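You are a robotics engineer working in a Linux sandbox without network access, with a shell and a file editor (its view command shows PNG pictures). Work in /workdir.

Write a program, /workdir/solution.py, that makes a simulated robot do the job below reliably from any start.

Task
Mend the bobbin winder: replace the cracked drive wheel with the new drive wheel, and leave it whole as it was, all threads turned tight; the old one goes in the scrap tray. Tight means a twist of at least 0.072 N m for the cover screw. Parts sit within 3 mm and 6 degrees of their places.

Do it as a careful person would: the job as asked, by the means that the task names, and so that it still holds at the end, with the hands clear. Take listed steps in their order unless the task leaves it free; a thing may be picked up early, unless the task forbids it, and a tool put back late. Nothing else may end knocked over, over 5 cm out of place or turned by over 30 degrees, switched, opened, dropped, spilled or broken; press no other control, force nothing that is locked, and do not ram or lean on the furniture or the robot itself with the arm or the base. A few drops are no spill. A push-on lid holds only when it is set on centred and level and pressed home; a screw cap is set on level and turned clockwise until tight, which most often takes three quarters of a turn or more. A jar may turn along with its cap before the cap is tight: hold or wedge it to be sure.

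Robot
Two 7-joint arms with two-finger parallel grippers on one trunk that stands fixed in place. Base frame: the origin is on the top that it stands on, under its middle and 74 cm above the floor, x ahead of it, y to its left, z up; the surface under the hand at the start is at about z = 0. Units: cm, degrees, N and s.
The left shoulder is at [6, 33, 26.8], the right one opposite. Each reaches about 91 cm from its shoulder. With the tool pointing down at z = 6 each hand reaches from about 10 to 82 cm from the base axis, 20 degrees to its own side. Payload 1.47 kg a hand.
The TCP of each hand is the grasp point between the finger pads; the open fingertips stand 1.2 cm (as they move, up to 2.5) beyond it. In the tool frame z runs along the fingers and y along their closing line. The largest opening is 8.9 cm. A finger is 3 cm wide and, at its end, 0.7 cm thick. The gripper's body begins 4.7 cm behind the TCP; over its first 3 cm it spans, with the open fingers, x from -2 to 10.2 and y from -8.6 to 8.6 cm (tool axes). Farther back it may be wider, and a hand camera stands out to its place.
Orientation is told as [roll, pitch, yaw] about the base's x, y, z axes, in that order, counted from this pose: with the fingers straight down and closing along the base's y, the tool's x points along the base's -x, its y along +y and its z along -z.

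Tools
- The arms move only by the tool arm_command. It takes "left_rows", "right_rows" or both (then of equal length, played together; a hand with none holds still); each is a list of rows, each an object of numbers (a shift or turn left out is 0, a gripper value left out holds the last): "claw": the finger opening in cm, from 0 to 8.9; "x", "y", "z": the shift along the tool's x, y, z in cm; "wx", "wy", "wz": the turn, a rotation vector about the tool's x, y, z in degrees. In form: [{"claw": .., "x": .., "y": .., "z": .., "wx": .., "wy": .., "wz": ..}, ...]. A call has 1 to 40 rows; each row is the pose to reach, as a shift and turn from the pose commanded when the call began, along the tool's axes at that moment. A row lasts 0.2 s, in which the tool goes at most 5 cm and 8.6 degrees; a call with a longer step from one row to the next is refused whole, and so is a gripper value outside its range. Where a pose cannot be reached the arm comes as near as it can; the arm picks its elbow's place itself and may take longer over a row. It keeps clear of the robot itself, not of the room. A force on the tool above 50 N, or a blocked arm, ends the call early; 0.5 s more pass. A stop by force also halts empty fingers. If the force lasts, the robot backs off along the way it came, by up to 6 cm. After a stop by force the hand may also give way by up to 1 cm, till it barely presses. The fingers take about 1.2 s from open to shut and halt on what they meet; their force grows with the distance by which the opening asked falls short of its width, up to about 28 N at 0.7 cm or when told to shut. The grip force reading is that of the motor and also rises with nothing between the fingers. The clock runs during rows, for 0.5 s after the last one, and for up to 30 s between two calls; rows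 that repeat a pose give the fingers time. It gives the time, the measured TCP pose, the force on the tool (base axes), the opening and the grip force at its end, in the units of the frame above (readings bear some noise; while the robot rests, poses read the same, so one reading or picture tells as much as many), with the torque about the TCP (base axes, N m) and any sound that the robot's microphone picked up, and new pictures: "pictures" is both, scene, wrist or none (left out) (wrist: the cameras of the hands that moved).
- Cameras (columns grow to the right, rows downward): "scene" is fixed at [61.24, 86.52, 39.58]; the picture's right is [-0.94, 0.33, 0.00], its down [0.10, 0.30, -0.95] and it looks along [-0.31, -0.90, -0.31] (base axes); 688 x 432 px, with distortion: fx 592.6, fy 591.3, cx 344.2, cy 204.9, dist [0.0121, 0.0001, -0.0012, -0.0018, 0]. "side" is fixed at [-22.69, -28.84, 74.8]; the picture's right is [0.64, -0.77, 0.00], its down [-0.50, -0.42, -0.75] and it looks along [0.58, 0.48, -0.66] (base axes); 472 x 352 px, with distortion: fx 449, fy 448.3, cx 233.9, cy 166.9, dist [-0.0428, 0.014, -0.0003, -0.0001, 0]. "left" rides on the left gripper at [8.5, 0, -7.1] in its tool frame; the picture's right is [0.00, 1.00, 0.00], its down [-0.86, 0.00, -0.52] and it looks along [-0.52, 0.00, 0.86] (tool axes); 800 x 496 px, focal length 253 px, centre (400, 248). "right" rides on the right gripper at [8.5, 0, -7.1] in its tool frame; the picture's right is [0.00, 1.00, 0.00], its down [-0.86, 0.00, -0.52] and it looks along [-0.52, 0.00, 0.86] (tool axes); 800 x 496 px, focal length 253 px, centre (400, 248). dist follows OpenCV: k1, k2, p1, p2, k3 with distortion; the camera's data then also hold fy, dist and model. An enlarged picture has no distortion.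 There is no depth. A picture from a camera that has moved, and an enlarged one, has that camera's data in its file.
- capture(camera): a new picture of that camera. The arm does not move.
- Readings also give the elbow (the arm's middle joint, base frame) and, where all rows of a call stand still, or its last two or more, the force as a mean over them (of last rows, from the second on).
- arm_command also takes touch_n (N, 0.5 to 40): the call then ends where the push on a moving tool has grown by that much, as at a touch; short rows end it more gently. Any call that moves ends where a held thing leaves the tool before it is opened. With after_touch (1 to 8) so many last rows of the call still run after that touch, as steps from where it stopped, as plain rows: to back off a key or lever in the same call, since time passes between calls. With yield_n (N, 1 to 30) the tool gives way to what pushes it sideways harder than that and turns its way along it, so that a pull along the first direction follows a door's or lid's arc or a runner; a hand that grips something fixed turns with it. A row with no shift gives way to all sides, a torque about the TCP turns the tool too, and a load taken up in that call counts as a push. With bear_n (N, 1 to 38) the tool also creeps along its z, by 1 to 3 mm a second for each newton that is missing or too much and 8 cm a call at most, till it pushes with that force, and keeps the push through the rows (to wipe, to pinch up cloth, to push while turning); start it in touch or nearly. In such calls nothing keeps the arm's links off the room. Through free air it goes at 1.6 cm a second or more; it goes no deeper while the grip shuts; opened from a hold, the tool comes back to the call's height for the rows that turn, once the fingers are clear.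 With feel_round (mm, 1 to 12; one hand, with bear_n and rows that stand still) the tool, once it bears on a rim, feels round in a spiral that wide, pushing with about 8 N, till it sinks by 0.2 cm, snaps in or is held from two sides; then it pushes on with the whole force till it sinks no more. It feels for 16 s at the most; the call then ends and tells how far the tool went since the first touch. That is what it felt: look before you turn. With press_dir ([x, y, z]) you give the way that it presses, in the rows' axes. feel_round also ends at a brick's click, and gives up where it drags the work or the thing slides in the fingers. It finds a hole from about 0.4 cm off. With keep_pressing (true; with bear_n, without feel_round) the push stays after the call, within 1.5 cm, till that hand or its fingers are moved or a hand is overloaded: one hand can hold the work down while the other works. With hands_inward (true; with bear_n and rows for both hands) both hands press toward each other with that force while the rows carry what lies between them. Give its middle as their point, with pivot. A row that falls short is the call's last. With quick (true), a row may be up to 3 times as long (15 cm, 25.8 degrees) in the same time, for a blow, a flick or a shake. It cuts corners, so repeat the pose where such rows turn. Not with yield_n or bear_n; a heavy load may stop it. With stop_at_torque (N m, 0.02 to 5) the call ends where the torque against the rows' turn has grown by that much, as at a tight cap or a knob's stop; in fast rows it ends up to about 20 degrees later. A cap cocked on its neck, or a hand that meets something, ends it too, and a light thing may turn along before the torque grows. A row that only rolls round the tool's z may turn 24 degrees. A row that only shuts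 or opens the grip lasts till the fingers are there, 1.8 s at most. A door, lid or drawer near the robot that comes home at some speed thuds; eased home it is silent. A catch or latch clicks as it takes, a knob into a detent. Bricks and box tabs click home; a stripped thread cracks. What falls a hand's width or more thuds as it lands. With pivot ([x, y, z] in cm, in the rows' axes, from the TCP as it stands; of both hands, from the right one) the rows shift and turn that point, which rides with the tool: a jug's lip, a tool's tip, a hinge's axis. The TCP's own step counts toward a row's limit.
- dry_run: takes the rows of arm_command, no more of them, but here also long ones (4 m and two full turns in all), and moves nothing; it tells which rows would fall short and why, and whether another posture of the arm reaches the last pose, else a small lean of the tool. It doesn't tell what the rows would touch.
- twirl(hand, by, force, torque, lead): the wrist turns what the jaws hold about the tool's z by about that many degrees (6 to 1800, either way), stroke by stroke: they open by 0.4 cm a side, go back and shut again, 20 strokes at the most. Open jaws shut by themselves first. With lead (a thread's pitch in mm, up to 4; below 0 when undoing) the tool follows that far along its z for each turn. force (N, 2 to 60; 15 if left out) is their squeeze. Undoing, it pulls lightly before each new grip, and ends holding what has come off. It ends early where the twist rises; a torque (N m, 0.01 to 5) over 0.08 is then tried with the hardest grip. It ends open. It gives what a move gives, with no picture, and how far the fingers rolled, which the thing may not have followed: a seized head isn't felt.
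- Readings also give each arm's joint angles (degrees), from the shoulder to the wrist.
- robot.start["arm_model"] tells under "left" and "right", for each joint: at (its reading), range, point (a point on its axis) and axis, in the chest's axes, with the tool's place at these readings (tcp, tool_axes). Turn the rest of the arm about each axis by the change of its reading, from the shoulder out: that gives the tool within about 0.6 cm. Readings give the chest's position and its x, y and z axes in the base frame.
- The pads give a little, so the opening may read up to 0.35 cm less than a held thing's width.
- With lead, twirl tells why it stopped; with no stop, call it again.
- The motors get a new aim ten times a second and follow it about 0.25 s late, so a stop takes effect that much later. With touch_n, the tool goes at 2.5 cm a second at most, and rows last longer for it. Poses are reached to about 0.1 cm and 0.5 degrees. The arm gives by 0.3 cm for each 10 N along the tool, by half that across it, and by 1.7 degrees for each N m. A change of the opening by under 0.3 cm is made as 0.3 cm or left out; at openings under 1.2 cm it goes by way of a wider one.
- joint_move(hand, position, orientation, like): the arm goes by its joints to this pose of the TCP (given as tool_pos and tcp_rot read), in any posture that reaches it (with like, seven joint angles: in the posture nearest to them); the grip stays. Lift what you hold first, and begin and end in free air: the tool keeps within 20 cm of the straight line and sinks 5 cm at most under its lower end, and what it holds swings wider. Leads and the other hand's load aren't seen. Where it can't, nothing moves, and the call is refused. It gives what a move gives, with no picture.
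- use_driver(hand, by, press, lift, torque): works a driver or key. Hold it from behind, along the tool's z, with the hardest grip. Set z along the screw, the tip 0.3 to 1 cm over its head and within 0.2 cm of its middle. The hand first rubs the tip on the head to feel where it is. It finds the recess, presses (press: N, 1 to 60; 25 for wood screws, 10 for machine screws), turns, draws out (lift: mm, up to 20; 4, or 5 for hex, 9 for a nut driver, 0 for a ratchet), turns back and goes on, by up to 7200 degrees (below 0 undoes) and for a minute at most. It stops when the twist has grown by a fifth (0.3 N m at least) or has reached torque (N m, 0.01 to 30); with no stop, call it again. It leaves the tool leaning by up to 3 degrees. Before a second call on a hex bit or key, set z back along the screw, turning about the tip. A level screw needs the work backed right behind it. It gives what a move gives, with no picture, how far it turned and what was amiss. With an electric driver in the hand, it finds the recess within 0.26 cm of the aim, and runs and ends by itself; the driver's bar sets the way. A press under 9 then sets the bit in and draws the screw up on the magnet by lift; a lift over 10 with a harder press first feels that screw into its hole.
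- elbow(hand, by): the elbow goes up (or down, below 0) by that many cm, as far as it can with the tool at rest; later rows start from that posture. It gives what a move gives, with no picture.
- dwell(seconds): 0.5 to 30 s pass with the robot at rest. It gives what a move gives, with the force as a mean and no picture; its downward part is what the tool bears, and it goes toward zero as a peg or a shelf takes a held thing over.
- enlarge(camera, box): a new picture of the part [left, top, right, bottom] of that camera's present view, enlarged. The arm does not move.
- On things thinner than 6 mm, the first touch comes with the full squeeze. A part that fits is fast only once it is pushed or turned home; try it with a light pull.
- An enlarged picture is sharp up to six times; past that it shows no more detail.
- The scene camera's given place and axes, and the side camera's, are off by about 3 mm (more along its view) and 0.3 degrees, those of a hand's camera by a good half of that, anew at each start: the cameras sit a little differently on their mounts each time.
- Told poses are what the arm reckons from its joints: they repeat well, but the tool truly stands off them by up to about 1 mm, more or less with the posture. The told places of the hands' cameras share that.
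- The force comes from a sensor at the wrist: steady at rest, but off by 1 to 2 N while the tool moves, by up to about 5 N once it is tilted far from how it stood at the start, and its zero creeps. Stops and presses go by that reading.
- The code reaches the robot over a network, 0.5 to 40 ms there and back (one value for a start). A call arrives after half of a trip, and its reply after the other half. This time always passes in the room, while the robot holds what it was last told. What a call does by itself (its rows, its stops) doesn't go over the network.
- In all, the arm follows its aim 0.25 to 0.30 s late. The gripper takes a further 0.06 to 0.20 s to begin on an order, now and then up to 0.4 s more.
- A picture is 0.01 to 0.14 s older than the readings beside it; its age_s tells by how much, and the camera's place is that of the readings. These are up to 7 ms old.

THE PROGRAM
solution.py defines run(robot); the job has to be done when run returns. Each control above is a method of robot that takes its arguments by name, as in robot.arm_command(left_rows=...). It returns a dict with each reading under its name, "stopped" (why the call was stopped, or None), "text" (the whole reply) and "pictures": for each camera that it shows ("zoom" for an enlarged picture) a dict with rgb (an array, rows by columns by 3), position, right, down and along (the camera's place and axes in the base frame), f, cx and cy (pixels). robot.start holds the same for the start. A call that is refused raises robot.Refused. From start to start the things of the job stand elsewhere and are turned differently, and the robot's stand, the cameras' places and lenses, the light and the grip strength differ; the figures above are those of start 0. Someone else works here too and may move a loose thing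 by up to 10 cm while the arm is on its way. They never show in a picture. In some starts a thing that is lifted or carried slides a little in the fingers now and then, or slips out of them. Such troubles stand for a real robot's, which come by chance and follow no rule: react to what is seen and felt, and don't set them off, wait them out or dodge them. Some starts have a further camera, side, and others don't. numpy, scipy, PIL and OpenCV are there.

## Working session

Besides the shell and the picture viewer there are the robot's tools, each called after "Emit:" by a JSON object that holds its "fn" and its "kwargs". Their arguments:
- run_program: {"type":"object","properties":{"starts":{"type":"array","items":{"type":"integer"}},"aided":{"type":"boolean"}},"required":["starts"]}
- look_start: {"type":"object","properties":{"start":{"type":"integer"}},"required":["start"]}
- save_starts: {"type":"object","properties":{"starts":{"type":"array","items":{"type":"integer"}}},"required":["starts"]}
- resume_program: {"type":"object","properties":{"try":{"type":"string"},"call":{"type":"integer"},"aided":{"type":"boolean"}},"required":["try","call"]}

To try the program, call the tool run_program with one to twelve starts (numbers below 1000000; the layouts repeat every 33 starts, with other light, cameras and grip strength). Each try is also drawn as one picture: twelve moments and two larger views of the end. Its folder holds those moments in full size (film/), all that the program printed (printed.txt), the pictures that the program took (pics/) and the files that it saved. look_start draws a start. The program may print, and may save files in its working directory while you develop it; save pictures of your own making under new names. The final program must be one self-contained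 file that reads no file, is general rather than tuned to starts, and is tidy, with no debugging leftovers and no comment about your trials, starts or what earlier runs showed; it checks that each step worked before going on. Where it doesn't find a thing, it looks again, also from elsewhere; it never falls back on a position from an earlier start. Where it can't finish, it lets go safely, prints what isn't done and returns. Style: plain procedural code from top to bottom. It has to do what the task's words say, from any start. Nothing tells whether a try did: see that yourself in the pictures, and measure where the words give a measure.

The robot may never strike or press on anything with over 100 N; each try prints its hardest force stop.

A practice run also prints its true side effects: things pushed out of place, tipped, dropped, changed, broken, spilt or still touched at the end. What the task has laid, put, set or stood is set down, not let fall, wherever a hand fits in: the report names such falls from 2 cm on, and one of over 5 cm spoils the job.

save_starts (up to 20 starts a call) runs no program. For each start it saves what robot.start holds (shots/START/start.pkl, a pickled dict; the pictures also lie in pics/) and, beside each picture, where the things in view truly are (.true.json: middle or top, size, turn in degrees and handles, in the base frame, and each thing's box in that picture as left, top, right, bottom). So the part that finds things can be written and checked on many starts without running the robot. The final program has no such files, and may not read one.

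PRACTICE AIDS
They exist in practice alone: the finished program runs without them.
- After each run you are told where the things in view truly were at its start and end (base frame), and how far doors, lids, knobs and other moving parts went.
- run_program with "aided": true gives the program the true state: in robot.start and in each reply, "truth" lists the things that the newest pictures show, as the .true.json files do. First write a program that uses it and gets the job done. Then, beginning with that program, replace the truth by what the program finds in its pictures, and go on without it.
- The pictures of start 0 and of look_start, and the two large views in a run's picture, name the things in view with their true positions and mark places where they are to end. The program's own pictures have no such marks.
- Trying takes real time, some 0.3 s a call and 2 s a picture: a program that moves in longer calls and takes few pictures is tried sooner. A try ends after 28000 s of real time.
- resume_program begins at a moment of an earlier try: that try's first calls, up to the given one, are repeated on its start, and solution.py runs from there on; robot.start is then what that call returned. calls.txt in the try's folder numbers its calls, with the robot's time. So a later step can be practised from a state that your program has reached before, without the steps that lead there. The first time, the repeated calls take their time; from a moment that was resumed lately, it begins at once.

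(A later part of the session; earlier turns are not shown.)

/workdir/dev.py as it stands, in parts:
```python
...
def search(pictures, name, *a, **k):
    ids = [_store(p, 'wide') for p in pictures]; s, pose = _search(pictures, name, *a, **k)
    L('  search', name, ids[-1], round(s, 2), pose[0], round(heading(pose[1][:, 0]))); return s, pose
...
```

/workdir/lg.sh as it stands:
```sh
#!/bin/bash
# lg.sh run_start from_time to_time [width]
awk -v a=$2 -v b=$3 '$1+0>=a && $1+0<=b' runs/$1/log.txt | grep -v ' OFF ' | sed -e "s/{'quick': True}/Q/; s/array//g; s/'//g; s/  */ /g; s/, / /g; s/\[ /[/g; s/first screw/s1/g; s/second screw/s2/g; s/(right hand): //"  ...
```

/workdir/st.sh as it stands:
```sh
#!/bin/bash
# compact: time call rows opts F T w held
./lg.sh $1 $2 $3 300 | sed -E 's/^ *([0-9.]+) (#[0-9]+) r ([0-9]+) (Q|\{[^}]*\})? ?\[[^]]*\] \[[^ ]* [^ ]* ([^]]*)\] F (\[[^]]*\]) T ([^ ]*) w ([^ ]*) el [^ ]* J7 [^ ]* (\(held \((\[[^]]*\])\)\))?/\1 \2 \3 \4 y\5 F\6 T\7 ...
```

```bash
cd /workdir && grep -n STEP runs/028_start8/log.txt | head -20; t=$(grep 'STEP driver tighten' runs/028_start8/log.txt | head -1 | awk '{print int($1)}'); ./st.sh 028_start8 $t $((t+115)) 140
```

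```text
1:   0.0 #0 STEP None survey ()
16:  13.1 #11 STEP None calibrate ()
23:  20.4 #22 STEP bobbin park ()
37:  36.4 #39 STEP collar park ()
66:  78.8 #75 STEP driver undo ('first screw',)
104: 162.1 #118 STEP driver undo ('second screw',)
134: 234.9 #151 STEP driver seat ()
198: 308.1 #217 STEP cover park ()
212: 326.6 #234 STEP old wheel scrap ()
228: 347.7 #254 STEP new wheel seat ()
251: 378.9 #279 STEP cover seat ()
281: 411.3 #314 STEP driver tighten ('first screw',)
354: 531.2 #392 STEP driver tighten ('second screw',)
404: 626.1 #445 STEP driver seat ()
419: 641.2 #458 STEP collar seat ()
512: 740.7 #560 STEP None press_collar ()
521: 747.7 #568 STEP bobbin seat ()
411.3 #313 2  y177.4 F[-0.6 0.1 -0.1] T-0.02 w8.02 
 411.3 #314 fit 046_cover [0. 0. 0.] {cover: 0.93 all: 0.93} (cover ([-0.02 0.03 0.01 0.16 0.02 -0.01]
 411.3 #314 STEP driver tighten (s1,)
413.7 #317 5 Q y177.9 F[-0.5 0.1 0.0] T-0.01 w5.03 
 413.7 #318 fit 047_stand [0. 0. 0.] {stand: 0.89 driver: 0.88 all: 0.89} (stand ([-0.04 0.01 0.01 0.  -0.  -0.05] (driver ([-0.  -0.01 0.  
 413.7 #318 measured stand True [51.14 -29.62 0.05] -42.2 [9.25 9.25] []
414.6 #320 1 Q y177.8 F[-0.9 -0.6 0.1] T-0.03 w5.03 
416.1 #321 1  y177.9 F[-0.3 0.1 -0.1] T-0.02 w5.03 
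418.8 #322 11 {t5} y177.9 F[-0.3 0.2 0.3] T-0.02 w5.03 
420.6 #323 1  y177.9 F[-1.1 -1.5 0.6] T-0.01 w2.55 
423.1 #324 10 {t9} y177.9 F[-0.4 0.0 -0.6] T-0.02 w2.55 [51.2  -29.57 5.27] 
425.3 #327 7 Q y-160.1 F[-0.7 0.4 -0.8] T-0.02 w2.55 [36.03 -17.11 12.78] 
 425.3 #328 fit 048_winder [0. 0. 0.] {winder: 0.85 new wheel: 0.0 body: 0.87 cover: 0.78 s1: 0.87 s2: 0.87 all: 0.83} (winder ([-0.07 0.02 
 425.3 #328 measured winder True [31.6 -16.84 0.03] -2.5 [9.25 9.3] [(in winder [34.6 -17.0 5.5] -3.0 0) (ive wheel [31.6 -16.9 6.9] 83.0 0)
 426.4 #329 elbow [-1.4 -36.31 55.38]
 426.4 #330 fit 049_driver [0. 0. 0.] {driver: 0.98 all: 0.98} (driver ([-0.04 0.08 -0.02 -0.34 -0.03 0. ]
427.4 #332 1 Q y-160.2 F[-0.7 0.2 -0.6] T-0.03 w2.55 [35.97 -17.11 10.43] 
429.5 #335 8 Q y-25.1 F[-0.3 0.2 -0.5] T-0.02 w2.55 [36.06 -17.02 9.7 ] 
433.2 #336 14 {sat: 0.08} y65.3 F[-2.9 -1.1 8.4] T-0.02 w2.55 [36.04 -17.11 9.03] 
436.6 #337 14 Q y-25.0 F[-0.3 0.1 -0.5] T-0.03 w2.55 [36.02 -17.  9.73] 
439.9 #338 14 {sat: 0.08} y65.2 F[-1.6 -0.4 4.9] T-0.01 w2.55 [36.  -17.1  8.86] 
443.2 #339 14 Q y-25.1 F[-0.4 0.0 -0.5] T-0.01 w2.55 [36.07 -17.06 9.69] 
446.5 #340 14 {sat: 0.08} y65.2 F[-1.1 -1.2 6.1] T-0.03 w2.55 [35.99 -17.08 8.8 ] 
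449.9 #341 14 Q y-24.9 F[-0.2 0.0 -0.5] T-0.03 w2.55 [35.97 -17.06 9.63] 
454.4 #342 14 {sat: 0.08} y65.3 F[-2.8 -0.8 6.7] T-0.02 w2.55 [35.98 -17.07 8.75] 
457.7 #343 14 Q y-25.1 F[-0.1 0.4 -0.5] T-0.01 w2.55 [36.03 -17.09 9.52] 
461.4 #344 14 {sat: 0.08} y65.3 F[-0.9 -1.2 6.0] T-0.03 w2.55 [36.  -17.07 8.67] 
464.8 #345 14 Q y-24.8 F[-0.4 0.1 -0.5] T-0.02 w2.55 [36.06 -17.05 9.44] 
468.4 #346 14 {sat: 0.08} y65.9 F[-0.6 0.0 0.6] T-0.03 w2.55 [36.01 -17.05 8.61]  14 the torque grew by the amount asked; the commanded pose
469.1 #347 1  y63.1 F[-2.0 -0.7 6.4] T-0.03 w2.55 [36.01 -17.05 8.61] 
469.9 #348 1  y60.3 F[-1.9 -0.8 6.4] T-0.04 w2.55 [36.02 -17.03 8.63] 
470.6 #349 1  y56.9 F[-1.3 0.3 5.7] T-0.01 w2.55 [36.03 -17.02 8.63] 
471.3 #350 1  y54.1 F[-1.8 0.0 6.0] T-0.01 w2.55 [36.02 -17.03 8.61] 
474.9 #351 15 Q y-25.0 F[-0.5 -0.3 -1.0] T-0.03 w2.55 [35.94 -17.01 9.47] 
476.1 #352 14 {sat: 0.08} y-29.6 F[-0.4 0.2 0.7] T-0.02 w2.55 [36.  -17.03 8.62]  4 the torque grew by the amount asked; the commanded pose 
476.8 #353 1  y-32.6 F[-2.1 -0.4 6.0] T-0.01 w2.55 [36.01 -17.01 8.62] 
477.5 #354 1  y-35.5 F[-2.2 -0.9 6.6] T-0.04 w2.55 [36.01 -17.02 8.62] 
478.4 #355 1  y-38.7 F[-1.7 -0.6 6.4] T-0.02 w2.55 [36.02 -17.04 8.62] 
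479.3 #356 1  y-41.5 F[-1.1 -1.4 6.0] T-0.03 w2.55 [36.03 -17.03 8.62] 
480.0 #357 1  y-44.5 F[-1.2 -0.5 6.1] T-0.01 w2.55 [36.03 -17.02 8.61] 
480.7 #358 1  y-47.5 F[-1.2 -0.2 6.1] T-0.01 w2.55 [36.02 -17.03 8.6 ] 
481.5 #359 1  y-50.3 F[-1.4 -0.2 5.9] T-0.02 w2.55 [36.02 -17.02 8.6 ] 
482.3 #360 1  y-53.7 F[-2.3 -0.7 6.6] T-0.03 w2.55 [36.03 -17.01 8.6 ] 
483.0 #361 1  y-56.7 F[-1.5 0.0 5.6] T-0.02 w2.55 [36.04 -17.02 8.6 ] 
483.7 #362 1  y-59.5 F[-0.5 -1.3 5.8] T-0.04 w2.55 [36.03 -17.03 8.6 ] 
484.6 #363 1  y-62.7 F[-1.3 -0.4 5.9] T-0.02 w2.55 [36.05 -17.01 8.6 ] 
485.3 #364 1  y-65.7 F[-1.5 -0.2 5.8] T-0.02 w2.55 [36.03 -17.03 8.6 ] 
486.0 #365 1  y-68.7 F[-1.3 -1.6 6.0] T-0.02 w2.55 [36.05 -17.02 8.62] 
486.7 #366 1  y-71.5 F[-0.5 -1.1 5.3] T-0.02 w2.55 [36.05 -17.03 8.62] 
487.5 #367 1  y-74.5 F[-2.3 -0.7 6.3] T-0.02 w2.55 [36.04 -17.03 8.62] 
489.0 #368 5 Q y-24.8 F[-0.6 0.1 -0.6] T-0.02 w2.55 [35.93 -17.  9.44] 
495.2 #369 36 {sat: 0.08} y163.3 F[-0.5 0.0 0.4] T-0.02 w2.55 [36.08 -17.16 8.56]  25 the torque grew by the amount asked; the commanded pos
495.9 #370 1  y160.1 F[-0.7 -2.0 5.9] T-0.02 w2.55 [36.08 -17.17 8.56] 
496.6 #371 1  y157.2 F[-1.4 -2.7 6.1] T-0.03 w2.55 [36.07 -17.16 8.56] 
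497.4 #372 1  y154.4 F[-2.0 -2.3 6.3] T-0.02 w2.55 [36.06 -17.17 8.56] 
498.1 #373 1  y151.2 F[-1.9 -2.5 6.5] T-0.01 w2.55 [36.05 -17.17 8.55] 
498.8 #374 1  y148.0 F[-1.3 -2.9 6.2] T0.0 w2.55 [36.03 -17.16 8.55] 
499.5 #375 1  y145.1 F[-2.8 -1.5 6.6] T-0.01 w2.55 [36.03 -17.17 8.55] 
500.3 #376 1  y142.3 F[-1.8 -2.4 6.4] T-0.02 w2.55 [36.04 -17.15 8.55] 
501.0 #377 1  y139.2 F[-1.7 -2.4 5.7] T-0.01 w2.55 [36.03 -17.15 8.55] 
501.7 #378 1  y136.1 F[-2.2 -2.1 6.4] T-0.01 w2.55 [36.03 -17.15 8.55] 
502.4 #379 1  y133.3 F[-1.5 -1.8 6.0] T-0.02 w2.55 [36.02 -17.15 8.55] 
503.2 #380 1  y130.1 F[-2.0 -2.4 6.4] T-0.03 w2.55 [36.02 -17.15 8.55] 
503.9 #381 1  y127.2 F[-3.1 -1.7 6.9] T-0.01 w2.55 [36.01 -17.13 8.55] 
504.6 #382 1  y124.2 F[-2.5 -1.1 6.5] T-0.02 w2.55 [36.02 -17.14 8.55] 
505.4 #383 1  y121.4 F[-2.9 -1.6 6.8] T-0.01 w2.55 [36.  -17.13 8.55] 
506.1 #384 1  y118.0 F[-2.2 0.2 5.8] T-0.01 w2.55 [36.02 -17.13 8.55] 
509.0 #385 12 Q y-25.1 F[-0.5 0.2 -0.6] T-0.02 w2.55 [36.13 -17.08 9.41] 
516.7 #386 36 {sat: 0.08} y64.7 F[-2.1 -0.1 4.3] T-0.01 w2.55 [35.99 -17.09 8.49] 
520.1 #387 14 Q y-25.4 F[-0.8 0.1 -0.5] T-0.03 w2.55 [35.98 -17.06 9.22] 
```

```bash
cd /workdir && for r in 028_start5 028_start50 028_start8; do echo == $r; awk '/STEP driver undo/{f=1} /STEP driver seat/{f=0} f' runs/$r/log.txt | grep -v OFF | python3 -c "
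import sys,re
for l in sys.stdin:
    if 'STEP' in l or 'MISHAP' in l: print(l.strip()[:80]); continue
    m=re.search(r\"r (\d+) .*\] \[[^,]*, [^,]*, ([^\]]*)\] F \[([^\]]*)\] T (\S+) w (\S+).*array\(\[([^\]]*)\]\",l)
    if m:
        F=[float(x) for x in m[3].split(',')]
        if F[2]>2.5 or int(m[1])==1: print('  n',m[1],'yaw',m[2],'F',m[3],'w',m[5],' '.join(m[6].split()))
    elif '_driver' in l: print('   ',l.strip()[-70:])
"; done | cut -c1-100 | head -120
```

```text
== 028_start5
84.8 #76 STEP driver undo ('first screw',)
    ': 0.86} ('driver', array([-0.03,  0.02, -0.04,  0.38,  0.04, -0.  ]))
    ': 0.86} ('driver', array([-0.03,  0.02, -0.04,  0.38,  0.04, -0.  ]))
    ': 0.86} ('driver', array([-0.03,  0.02, -0.04,  0.38,  0.04, -0.  ]))
    ': 0.61} ('driver', array([ 0.03,  0.03, -0.22,  0.2 , -0.29,  0.  ]))
    l': 0.5} ('driver', array([ 0.1 ,  0.01,  0.32,  0.22, -0.51,  0.  ]))
    ': 0.54} ('driver', array([-0.05,  0.03,  0.52, -0.13, -2.85, -0.  ]))
    ': 0.54} ('driver', array([ 0.29,  0.02, -0.15, -0.16, -0.9 , -0.  ]))
    ': 0.86} ('driver', array([-0.03,  0.02, -0.04,  0.38,  0.04, -0.  ]))
    ': 0.54} ('driver', array([ 0.16,  0.03,  0.16, -0.07, -0.73, -0.  ]))
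    ': 0.86} ('driver', array([-0.03,  0.02, -0.04,  0.38,  0.04, -0.  ]))
    ': 0.53} ('driver', array([ 0.02,  0.02,  0.35,  0.08, -2.99,  0.  ]))
    l': 0.5} ('driver', array([-0.17,  0.03,  0.8 , -0.18, -2.9 , -0.  ]))
    ': 0.86} ('driver', array([-0.03,  0.02, -0.04,  0.38,  0.04, -0.  ]))
    ': 0.62} ('driver', array([-0.  ,  0.03, -0.15,  0.24, -0.23,  0.  ]))
    ': 0.86} ('driver', array([-0.03,  0.02, -0.04,  0.38,  0.04, -0.  ]))
    ': 0.44} ('driver', array([ 0.17,  0.02, -0.33,  0.25,  3.16, -0.  ]))
    ': 0.86} ('driver', array([-0.03,  0.02, -0.04,  0.38,  0.04, -0.  ]))
    ': 0.72} ('driver', array([-0.18,  0.03,  0.25,  0.37,  0.21, -0.  ]))
  n 1 yaw -140.2 F 0.0, 0.2, -0.6 w 2.59 30.9 , -15.39, 10.
  n 14 yaw -5.1 F 0.4, -2.2, 10.0 w 2.59 31.23, -15.33, 8.78
  n 14 yaw -5.1 F -1.1, 0.6, 9.9 w 2.59 31.13, -15.02, 8.85
  n 14 yaw -5.1 F -0.9, 1.5, 9.9 w 2.59 31.11, -15.02, 8.89
  n 14 yaw -5.1 F -1.3, 1.5, 5.3 w 2.59 30.93, -15.16, 8.69
  n 14 yaw -5.2 F -0.7, 2.4, 4.5 w 2.59 31. , -15.16, 8.74
  n 14 yaw -5.2 F -0.9, 0.8, 5.6 w 2.59 31.04, -15.17, 8.78
  n 14 yaw -5.4 F 0.4, 2.2, 8.4 w 2.59 31.26, -14.97, 9.11
  n 1 yaw -5.0 F 1.6, 2.8, -1.3 w 2.59 31.02, -15.2 , 8.9
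    ': 0.89} ('driver', array([ 0.06,  0.11, -0.05, -0.53,  0.14,  0.  ]))
178.5 #121 STEP driver undo ('second screw',)
    ': 0.92} ('driver', array([-0.01, -0.04, -0.01,  0.23, -0.15, -0.  ]))
  n 1 yaw -120.0 F 0.0, 0.0, -0.6 w 2.59 22.88, -11.84, 9.96
  n 14 yaw 14.8 F -1.3, 1.1, 5.6 w 2.59 22.91, -11.64, 8.52
  n 14 yaw 14.8 F -0.4, 1.9, 9.2 w 2.59 23.12, -11.45, 8.82
  n 14 yaw 14.7 F 0.3, 1.2, 9.6 w 2.59 23.1 , -11.52, 8.82
  n 14 yaw 15.0 F -0.9, 0.7, 5.6 w 2.59 22.86, -11.68, 8.6
  n 14 yaw 14.7 F 0.1, 1.0, 9.2 w 2.59 23.04, -11.47, 8.91
  n 14 yaw 14.8 F -1.9, 2.2, 4.8 w 2.56 22.9 , -11.68, 8.7
  n 14 yaw 14.7 F -1.0, 0.3, 7.7 w 2.59 22.96, -11.69, 8.8
  n 14 yaw 14.9 F -0.2, 1.3, 3.7 w 2.56 22.95, -11.72, 8.71
  n 1 yaw 15.0 F 1.1, 2.6, -1.6 w 2.56 22.93, -11.73, 8.74
    l': 0.9} ('driver', array([ 0.05,  0.13, -0.14, -0.61,  0.46,  0.  ]))
292.9 #187 STEP driver undo ('first screw',)
    ': 0.96} ('driver', array([ 0.06, -0.01, -0.02,  0.65,  0.82, -0.  ]))
  n 1 yaw -139.8 F -0.1, 0.1, -0.1 w 2.56 30.84, -15.44, 10.39
  n 14 yaw -4.9 F -1.0, 1.5, 9.6 w 2.56 31.06, -15.04, 9.21
  n 14 yaw -4.9 F -0.6, 0.4, 4.6 w 2.56 30.81, -15.28, 8.96
  n 14 yaw -4.8 F -0.8, -0.4, 4.7 w 2.56 30.84, -15.3 , 8.95
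  n 14 yaw -5.2 F -1.2, -0.7, 6.2 w 2.56 30.86, -15.31, 8.95
  n 14 yaw -4.9 F -1.6, -0.2, 6.6 w 2.56 30.85, -15.28, 8.97
  n 14 yaw -4.8 F -0.7, 0.1, 4.6 w 2.56 30.86, -15.27, 8.94
  n 14 yaw -4.9 F -0.6, 0.1, 4.5 w 2.56 30.84, -15.28, 8.94
  n 14 yaw -5.0 F -0.5, -0.4, 4.4 w 2.56 30.85, -15.28, 8.94
  n 14 yaw -4.8 F -0.7, 0.0, 4.4 w 2.56 30.84, -15.31, 8.94
  n 1 yaw -4.9 F 0.1, 0.2, 0.0 w 2.56 30.79, -15.37, 9.11
    ': 0.92} ('driver', array([-0.08,  0.15, -0.06, -0.85, -0.69,  0.  ]))
380.0 #230 STEP driver undo ('second screw',)
    ': 0.92} ('driver', array([-0.04, -0.07, -0.01,  0.11, -0.24,  0.  ]))
  n 1 yaw -119.8 F 0.2, 0.0, -0.1 w 2.56 22.72, -11.91, 10.43
  n 14 yaw 15.0 F 0.3, 2.3, 9.8 w 2.56 22.93, -11.6 , 9.21
  n 14 yaw 14.9 F -0.3, 0.6, 6.0 w 2.56 22.8 , -11.83, 8.98
  n 14 yaw 14.9 F 0.0, -0.6, 6.8 w 2.56 22.72, -11.88, 8.99
  n 14 yaw 15.0 F -1.6, 0.1, 6.5 w 2.56 22.72, -11.87, 9.06
  n 14 yaw 14.8 F -1.3, -0.3, 6.5 w 2.56 22.72, -11.86, 9.08
  n 14 yaw 14.7 F -0.7, -0.2, 6.6 w 2.56 22.72, -11.89, 9.07
  n 14 yaw 14.8 F -0.5, -0.2, 6.7 w 2.56 22.71, -11.89, 9.1
  n 14 yaw 14.8 F -0.1, -0.4, 6.7 w 2.56 22.74, -11.85, 9.05
  n 14 yaw 14.9 F -0.4, -0.3, 6.5 w 2.56 22.71, -11.85, 9.04
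  n 1 yaw 14.9 F 0.3, 0.6, 0.1 w 2.56 22.68, -11.95, 9.11
    ': 0.94} ('driver', array([-0.03,  0.12,  0.  , -0.24, -0.3 , -0.  ]))
== 028_start50
92.1 #92 STEP driver undo ('first screw',)
    ': 0.99} ('driver', array([-0.02, -0.01,  0.  , -0.18,  0.01,  0.  ]))
  n 1 yaw -120.2 F -0.7, 0.4, -0.5 w 2.6 16.4 , -19.53, 9.93
  n 14 yaw 14.8 F -1.4, -1.4, 9.1 w 2.6 16.49, -19.57, 8.55
  n 14 yaw 15.0 F -1.4, -1.2, 7.3 w 2.56 16.46, -19.61, 8.55
  n 14 yaw 14.7 F -0.6, -1.3, 8.8 w 2.56 16.44, -19.61, 8.64
  n 14 yaw 14.7 F 0.1, -0.3, 6.5 w 2.56 16.49, -19.6 , 8.68
  n 14 yaw 14.8 F 0.3, -1.3, 7.0 w 2.56 16.46, -19.59, 8.74
  n 14 yaw 14.8 F -1.4, -0.8, 6.4 w 2.56 16.49, -19.58, 8.8
  n 14 yaw 15.0 F 0.2, -0.1, 5.7 w 2.56 16.5 , -19.6 , 8.85
  n 14 yaw 15.0 F -0.1, 0.0, 5.3 w 2.56 16.46, -19.57, 8.89
  n 14 yaw 15.1 F -1.0, 0.0, 6.3 w 2.56 16.41, -19.58, 8.89
  n 14 yaw 15.0 F -1.1, -0.1, 6.3 w 2.56 16.45, -19.55, 8.89
  n 1 yaw 15.2 F -0.6, 0.2, -0.2 w 2.56 16.41, -19.59, 8.95
    ': 0.98} ('driver', array([ 0.05, -0.02, -0.09,  0.17, -0.02, -0.  ]))
180.5 #137 STEP driver undo ('second screw',)
    ': 0.93} ('driver', array([-0.03,  0.01,  0.  , -0.01,  0.05,  0.  ]))
  n 1 yaw -99.9 F -0.5, 0.6, -0.9 w 2.56 8.43, -15.91, 10.14
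  n 14 yaw 34.9 F -0.2, -1.0, 6.7 w 2.48 8.43, -15.88, 8.54
  n 14 yaw 35.0 F -0.3, -1.5, 6.6 w 2.48 8.46, -15.86, 8.57
  n 14 yaw 35.0 F -0.1, -1.4, 6.8 w 2.44 8.52, -15.81, 8.6
  n 14 yaw 34.9 F -0.1, -0.8, 7.1 w 2.44 8.47, -15.89, 8.65
  n 14 yaw 35.2 F -0.6, -0.8, 7.0 w 2.44 8.47, -15.87, 8.7
  n 14 yaw 35.1 F -0.4, -0.7, 6.9 w 2.4 8.47, -15.86, 8.76
  n 14 yaw 35.0 F -0.3, -0.6, 7.1 w 2.4 8.43, -15.86, 8.79
  n 14 yaw 35.0 F -0.7, -0.5, 7.0 w 2.4 8.46, -15.88, 8.84
  n 14 yaw 35.0 F -1.5, -0.6, 6.6 w 2.4 8.43, -15.88, 8.85
  n 14 yaw 34.9 F -0.5, -0.5, 7.2 w 2.4 8.43, -15.83, 8.84
  n 1 yaw 34.9 F -0.4, 0.9, -0.4 w 2.4 8.42, -15.9 , 8.89
    ': 0.95} ('driver', array([ 0.02,  0.01, -0.14, -0.05, -0.08,  0.  ]))
== 028_start8
78.8 #75 STEP driver undo ('first screw',)
    ': 0.94} ('driver', array([ 0.02, -0.01,  0.02,  0.08,  0.04, -0.  ]))
  n 1 yaw -159.9 F 0.0, 0.1, -0.5 w 2.58 36. , -17. , 10.08
  n 14 yaw -25.0 F -2.1, -2.0, 6.9 w 2.58 35.95, -17.1 , 8.55
  n 14 yaw -25.0 F -1.8, -2.1, 6.8 w 2.58 36.01, -17.08, 8.58
  n 14 yaw -25.3 F -2.4, -1.7, 7.1 w 2.58 35.94, -17.04, 8.62
  n 14 yaw -25.2 F -1.7, -2.1, 7.2 w 2.58 35.97, -17.06, 8.67
  n 14 yaw -25.2 F -2.2, -2.1, 7.2 w 2.58 35.94, -17.06, 8.74
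  n 14 yaw -25.2 F -2.8, -1.5, 7.2 w 2.58 35.95, -17.06, 8.77
  n 14 yaw -25.2 F -2.6, -1.7, 7.2 w 2.58 35.9 , -17.01, 8.82
  n 14 yaw -25.2 F -2.6, -2.0, 7.2 w 2.58 35.95, -17.05, 8.86
  n 14 yaw -25.0 F -3.0, -1.6, 7.7 w 2.58 35.99, -17.06, 8.86
  n 14 yaw -25.3 F -2.1, -2.1, 7.1 w 2.58 36.02, -17.03, 8.86
  n 1 yaw -25.3 F -0.6, -0.7, -0.6 w 2.58 36. , -17.01, 8.89
    ': 0.93} ('driver', array([ 0.09, -0.05, -0.18,  0.38,  0.36, -0.  ]))
162.1 #118 STEP driver undo ('second screw',)
    ': 0.92} ('driver', array([-0.  , -0.03, -0.  ,  0.04,  0.02, -0.  ]))
```

```bash
cd /workdir && cat exp4.py; grep -v ' fit ' runs/030_start8/log.txt | grep -v OFF | cut -c1-330 | sed -E 's/\[[^]]*\] \[[^]]*\] F/F/' | grep -E 'EXP|feel_round' | head -50
```

```text
def _load(f):
    p = _pk.load(open('/workdir/runs/' + f, 'rb')); where.update(p['where']); mount[:] = p['mount']; mount_slack[:] = 0
    for h in BASE: aim[h] = tool_pose(h)
def _see(tag, names):
    _store(close_up(names), tag); L('EXP', tag, _truth(['cover screw', 'wheel cover']))
def _screw():
    _load('028_start2/019_driver.pkl'); now['twist at rest'] = 0
    _see('lifted', ['second screw']); at = pose_of('second screw')[0]
    for k in range(8):
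        z = 8.88
        play('right', [tip_pose(at, z + 0.2, 125), tip_pose(at, z - 0.33, 125)], quick=True); _see('pressed', ['second screw'])
        play('right', turning(at, z - 0.33, 125, 395, 23), quick=True); _see('turned', ['second screw'])
        play('right', [tip_pose(at, z + 0.8, 395)] * 2 + turning(at, z + 0.8, 395, 125, 23), quick=True); _see('lifted', ['second screw'])
        if any(t[3] > 30 for t in _truth(['cover screw'])): break
def _feel(name, goal, top, offs):
    for dx, dy in offs:
        try: check_hold()
        except Mishap: L('EXP hold?')
        g = goal(); g = g[0] + [dx, dy, 0], g[1]
        move(raised(g, top - SEAT[name] + 0.3))
        for k in range(3):
            t0 = now['time_s']
            play('right', [aim['right']] * 4, bear_n=9, feel_round=3)
            L('EXP', name, dx, dy, k, 'dt', round(now['time_s'] - t0, 1), pose_of(name)[0] - at_height(pose_of('stand' if name == 'driver' else 'winder')[0], 0), force(), now['stopped'])
            if pose_of(name)[0][2] < SEAT[name] + 0.5: break
        move((at_height(aim['right'][0], g[0][2] + top - SEAT[name] + 2.5), aim['right'][1]), shift=0.6)
def _fits():
    resume('028_start8', 6); _load('028_start8/021_driver.pkl'); now['mishaps'] = 0
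    move(raised(aim['right'], 1.5))
    offs = [(0, 0), (.12, 0), (0, -.12), (-.15, .15), (0, 0)]
    def g(name, sup):
        yaw = heading(pose_of(name)[1][:, 0]); return lambda: carry_pose(at_height(pose_of(sup)[0], SEAT[name]), yaw)
    _feel('driver', g('driver', 'stand'), STAND_TOP, offs)
    attempt('driver', seat); attempt('cover', park)
    for name in ('old wheel', 'collar', 'bobbin'):
        get(name)
        def goal(yaw, _): return carry_pose(at_height(pose_of('winder')[0], SEAT[name]), yaw)
        o = approach('winder', goal, lambda: stances(pose_of('winder')[0], (0,), yaws_on('winder', 0)), GRIP[name][2], 15 - SEAT[name])
        _feel(name, lambda: goal(*o), SPINDLE_TIP, offs[:5 if name != 'bobbin' else 4]); park(name)
def run(robot):
    now.update(robot.start, robot=_Robot(robot))
    try: _screw() if now['right_tool_pos'][0] < 20 else _fits()
    except Exception: L(_tb.format_exc()); print(_tb.format_exc()[-500:])
 247.3 #4     r 4 {'bear_n': 9, 'feel_round': 3} F [-0.5, -0.1, 0.6] T 0.0 w 2.55 el 56 J7 -15 ('held', array([ 51.3 , -29.48,   0.53])) stopped in row 4 (right hand): it sank and bears again, or is held from two sides; the commanded pose is now the measured one ['the right tool went si
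 247.3 #4 EXP driver 0 0 0 dt 5.8 [0.19 0.13 0.53] [-0.5 -0.1  0.6] stopped in row 4 (right hand): it sank and bears again, or is held from two sides; the commanded pose is now the measured one
 256.8 #8     r 4 {'bear_n': 9, 'feel_round': 3} F [-0.3, -0.1, 1.0] T 0.0 w 2.55 el 55 J7 -14 ('held', array([ 51.4 , -29.62,   0.51])) stopped in row 4 (right hand): it sank and bears again, or is held from two sides; the commanded pose is now the measured one ['the right tool went sin
 256.8 #8 EXP driver 0.12 0 0 dt 6.1 [ 0.28 -0.01  0.51] [-0.3 -0.1  1. ] stopped in row 4 (right hand): it sank and bears again, or is held from two sides; the commanded pose is now the measured one
 279.7 #12     r 4 {'bear_n': 9, 'feel_round': 3} F [-0.1, -1.1, 7.4] T -0.01 w 2.55 el 56 J7 -13 ('held', array([ 51.49, -29.55,   0.46]))  ['the right tool went since the first touch: [0.13, 0.18, -0.03]']
 279.7 #12 EXP driver 0 -0.12 0 dt 19.5 [0.38 0.06 0.46] [-0.1 -1.1  7.4] None
 291.3 #16     r 4 {'bear_n': 9, 'feel_round': 3} F [-0.1, 0.1, 0.2] T 0.0 w 2.55 el 56 J7 -17 ('held', array([ 51.28, -29.6 ,   0.5 ])) stopped in row 4 (right hand): it sank and bears again, or is held from two sides; the commanded pose is now the measured one ['the right tool went si
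 291.3 #16 EXP driver -0.15 0.15 0 dt 8.1 [0.16 0.01 0.5 ] [-0.1  0.1  0.2] stopped in row 4 (right hand): it sank and bears again, or is held from two sides; the commanded pose is now the measured one
 314.0 #20     r 4 {'bear_n': 9, 'feel_round': 3} F [-3.3, -2.4, 7.7] T 0.01 w 2.55 el 56 J7 -14 ('held', array([ 51.52, -29.5 ,   0.45]))  ['the right tool went since the first touch: [0.17, 0.11, -0.04]']
 314.0 #20 EXP driver 0 0 0 dt 19.3 [0.41 0.11 0.45] [-3.3 -2.4  7.7] None
 371.3 #70     r 4 {'bear_n': 9, 'feel_round': 3} F [-0.7, 0.4, 0.7] T -0.01 w 1.67 el 56 J7 27 ('held', array([ 31.65, -16.87,   5.91])) stopped in row 4 (right hand): it sank and bears again, or is held from two sides; the commanded pose is now the measured one ['the right tool went sin
 371.3 #70 EXP old wheel 0 0 0 dt 8.9 [-0.01 -0.02  5.91] [-0.7  0.4  0.7] stopped in row 4 (right hand): it sank and bears again, or is held from two sides; the commanded pose is now the measured one
 380.7 #74     r 4 {'bear_n': 9, 'feel_round': 3} F [0.4, 0.3, 0.4] T -0.01 w 1.67 el 56 J7 28 ('held', array([ 31.65, -16.88,   5.9 ])) stopped in row 4 (right hand): it sank and bears again, or is held from two sides; the commanded pose is now the measured one ['the right tool went since
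 380.7 #74 EXP old wheel 0.12 0 0 dt 5.4 [-0.01 -0.03  5.9 ] [0.4 0.3 0.4] stopped in row 4 (right hand): it sank and bears again, or is held from two sides; the commanded pose is now the measured one
 397.9 #78     r 4 {'bear_n': 9, 'feel_round': 3} F [-0.1, 0.1, 0.9] T -0.02 w 1.67 el 56 J7 28 ('held', array([ 31.62, -16.88,   5.89])) stopped in row 4 (right hand): it sank and bears again, or is held from two sides; the commanded pose is now the measured one ['the right tool went sin
 397.9 #78 EXP old wheel 0 -0.12 0 dt 13.1 [-0.04 -0.03  5.89] [-0.1  0.1  0.9] stopped in row 4 (right hand): it sank and bears again, or is held from two sides; the commanded pose is now the measured one
 409.4 #82     r 4 {'bear_n': 9, 'feel_round': 3} F [-0.7, -0.1, 0.5] T -0.01 w 1.67 el 56 J7 29 ('held', array([ 31.64, -16.86,   5.89])) stopped in row 4 (right hand): it sank and bears again, or is held from two sides; the commanded pose is now the measured one ['the right tool went sin
 409.4 #82 EXP old wheel -0.15 0.15 0 dt 7.5 [-0.02 -0.02  5.89] [-0.7 -0.1  0.5] stopped in row 4 (right hand): it sank and bears again, or is held from two sides; the commanded pose is now the measured one
 419.9 #86     r 4 {'bear_n': 9, 'feel_round': 3} F [-0.1, 0.5, 0.4] T -0.02 w 1.67 el 56 J7 28 ('held', array([ 31.58, -16.86,   5.91])) stopped in row 4 (right hand): it sank and bears again, or is held from two sides; the commanded pose is now the measured one ['the right tool went sin
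 419.9 #86 EXP old wheel 0 0 0 dt 6.6 [-0.08 -0.01  5.91] [-0.1  0.5  0.4] stopped in row 4 (right hand): it sank and bears again, or is held from two sides; the commanded pose is now the measured one
 446.5 #111     r 4 {'bear_n': 9, 'feel_round': 3} F [-0.6, 0.0, 0.9] T -0.03 w 2.99 el 56 J7 26 ('held', array([ 31.5 , -16.95,   8.62])) stopped in row 4 (right hand): it sank and bears again, or is held from two sides; the commanded pose is now the measured one ['the right tool went s
 446.5 #111 EXP collar 0 0 0 dt 3.7 [-0.13 -0.03  8.62] [-0.6  0.   0.9] stopped in row 4 (right hand): it sank and bears again, or is held from two sides; the commanded pose is now the measured one
 456.1 #115     r 4 {'bear_n': 9, 'feel_round': 3} F [-1.1, -0.3, 0.8] T -0.03 w 2.99 el 55 J7 26 ('held', array([ 31.57, -16.86,   8.58])) stopped in row 4 (right hand): it sank and bears again, or is held from two sides; the commanded pose is now the measured one ['the right tool went 
 456.1 #115 EXP collar 0.12 0 0 dt 6.2 [-0.06  0.06  8.58] [-1.1 -0.3  0.8] stopped in row 4 (right hand): it sank and bears again, or is held from two sides; the commanded pose is now the measured one
 465.3 #119     r 4 {'bear_n': 9, 'feel_round': 3} F [-0.2, 0.2, 0.8] T -0.02 w 2.99 el 56 J7 27 ('held', array([ 31.51, -16.93,   8.6 ])) stopped in row 4 (right hand): it sank and bears again, or is held from two sides; the commanded pose is now the measured one ['the right tool went s
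 465.3 #119 EXP collar 0 -0.12 0 dt 6.0 [-0.13 -0.02  8.6 ] [-0.2  0.2  0.8] stopped in row 4 (right hand): it sank and bears again, or is held from two sides; the commanded pose is now the measured one
 473.0 #123     r 4 {'bear_n': 9, 'feel_round': 3} F [-0.7, 0.0, 1.3] T -0.02 w 2.99 el 55 J7 27 ('held', array([ 31.48, -16.9 ,   8.61])) stopped in row 4 (right hand): it sank and bears again, or is held from two sides; the commanded pose is now the measured one ['the right tool went si
 473.0 #123 EXP collar -0.15 0.15 0 dt 4.5 [-0.15  0.01  8.61] [-0.7  0.   1.3] stopped in row 4 (right hand): it sank and bears again, or is held from two sides; the commanded pose is now the measured one
 481.1 #127     r 4 {'bear_n': 9, 'feel_round': 3} F [-0.6, -0.1, 1.1] T -0.02 w 2.99 el 55 J7 27 ('held', array([ 31.5 , -16.86,   8.64])) stopped in row 4 (right hand): it sank and bears again, or is held from two sides; the commanded pose is now the measured one ['the right tool went s
 481.1 #127 EXP collar 0 0 0 dt 4.9 [-0.13  0.06  8.64] [-0.6 -0.1  1.1] stopped in row 4 (right hand): it sank and bears again, or is held from two sides; the commanded pose is now the measured one
```

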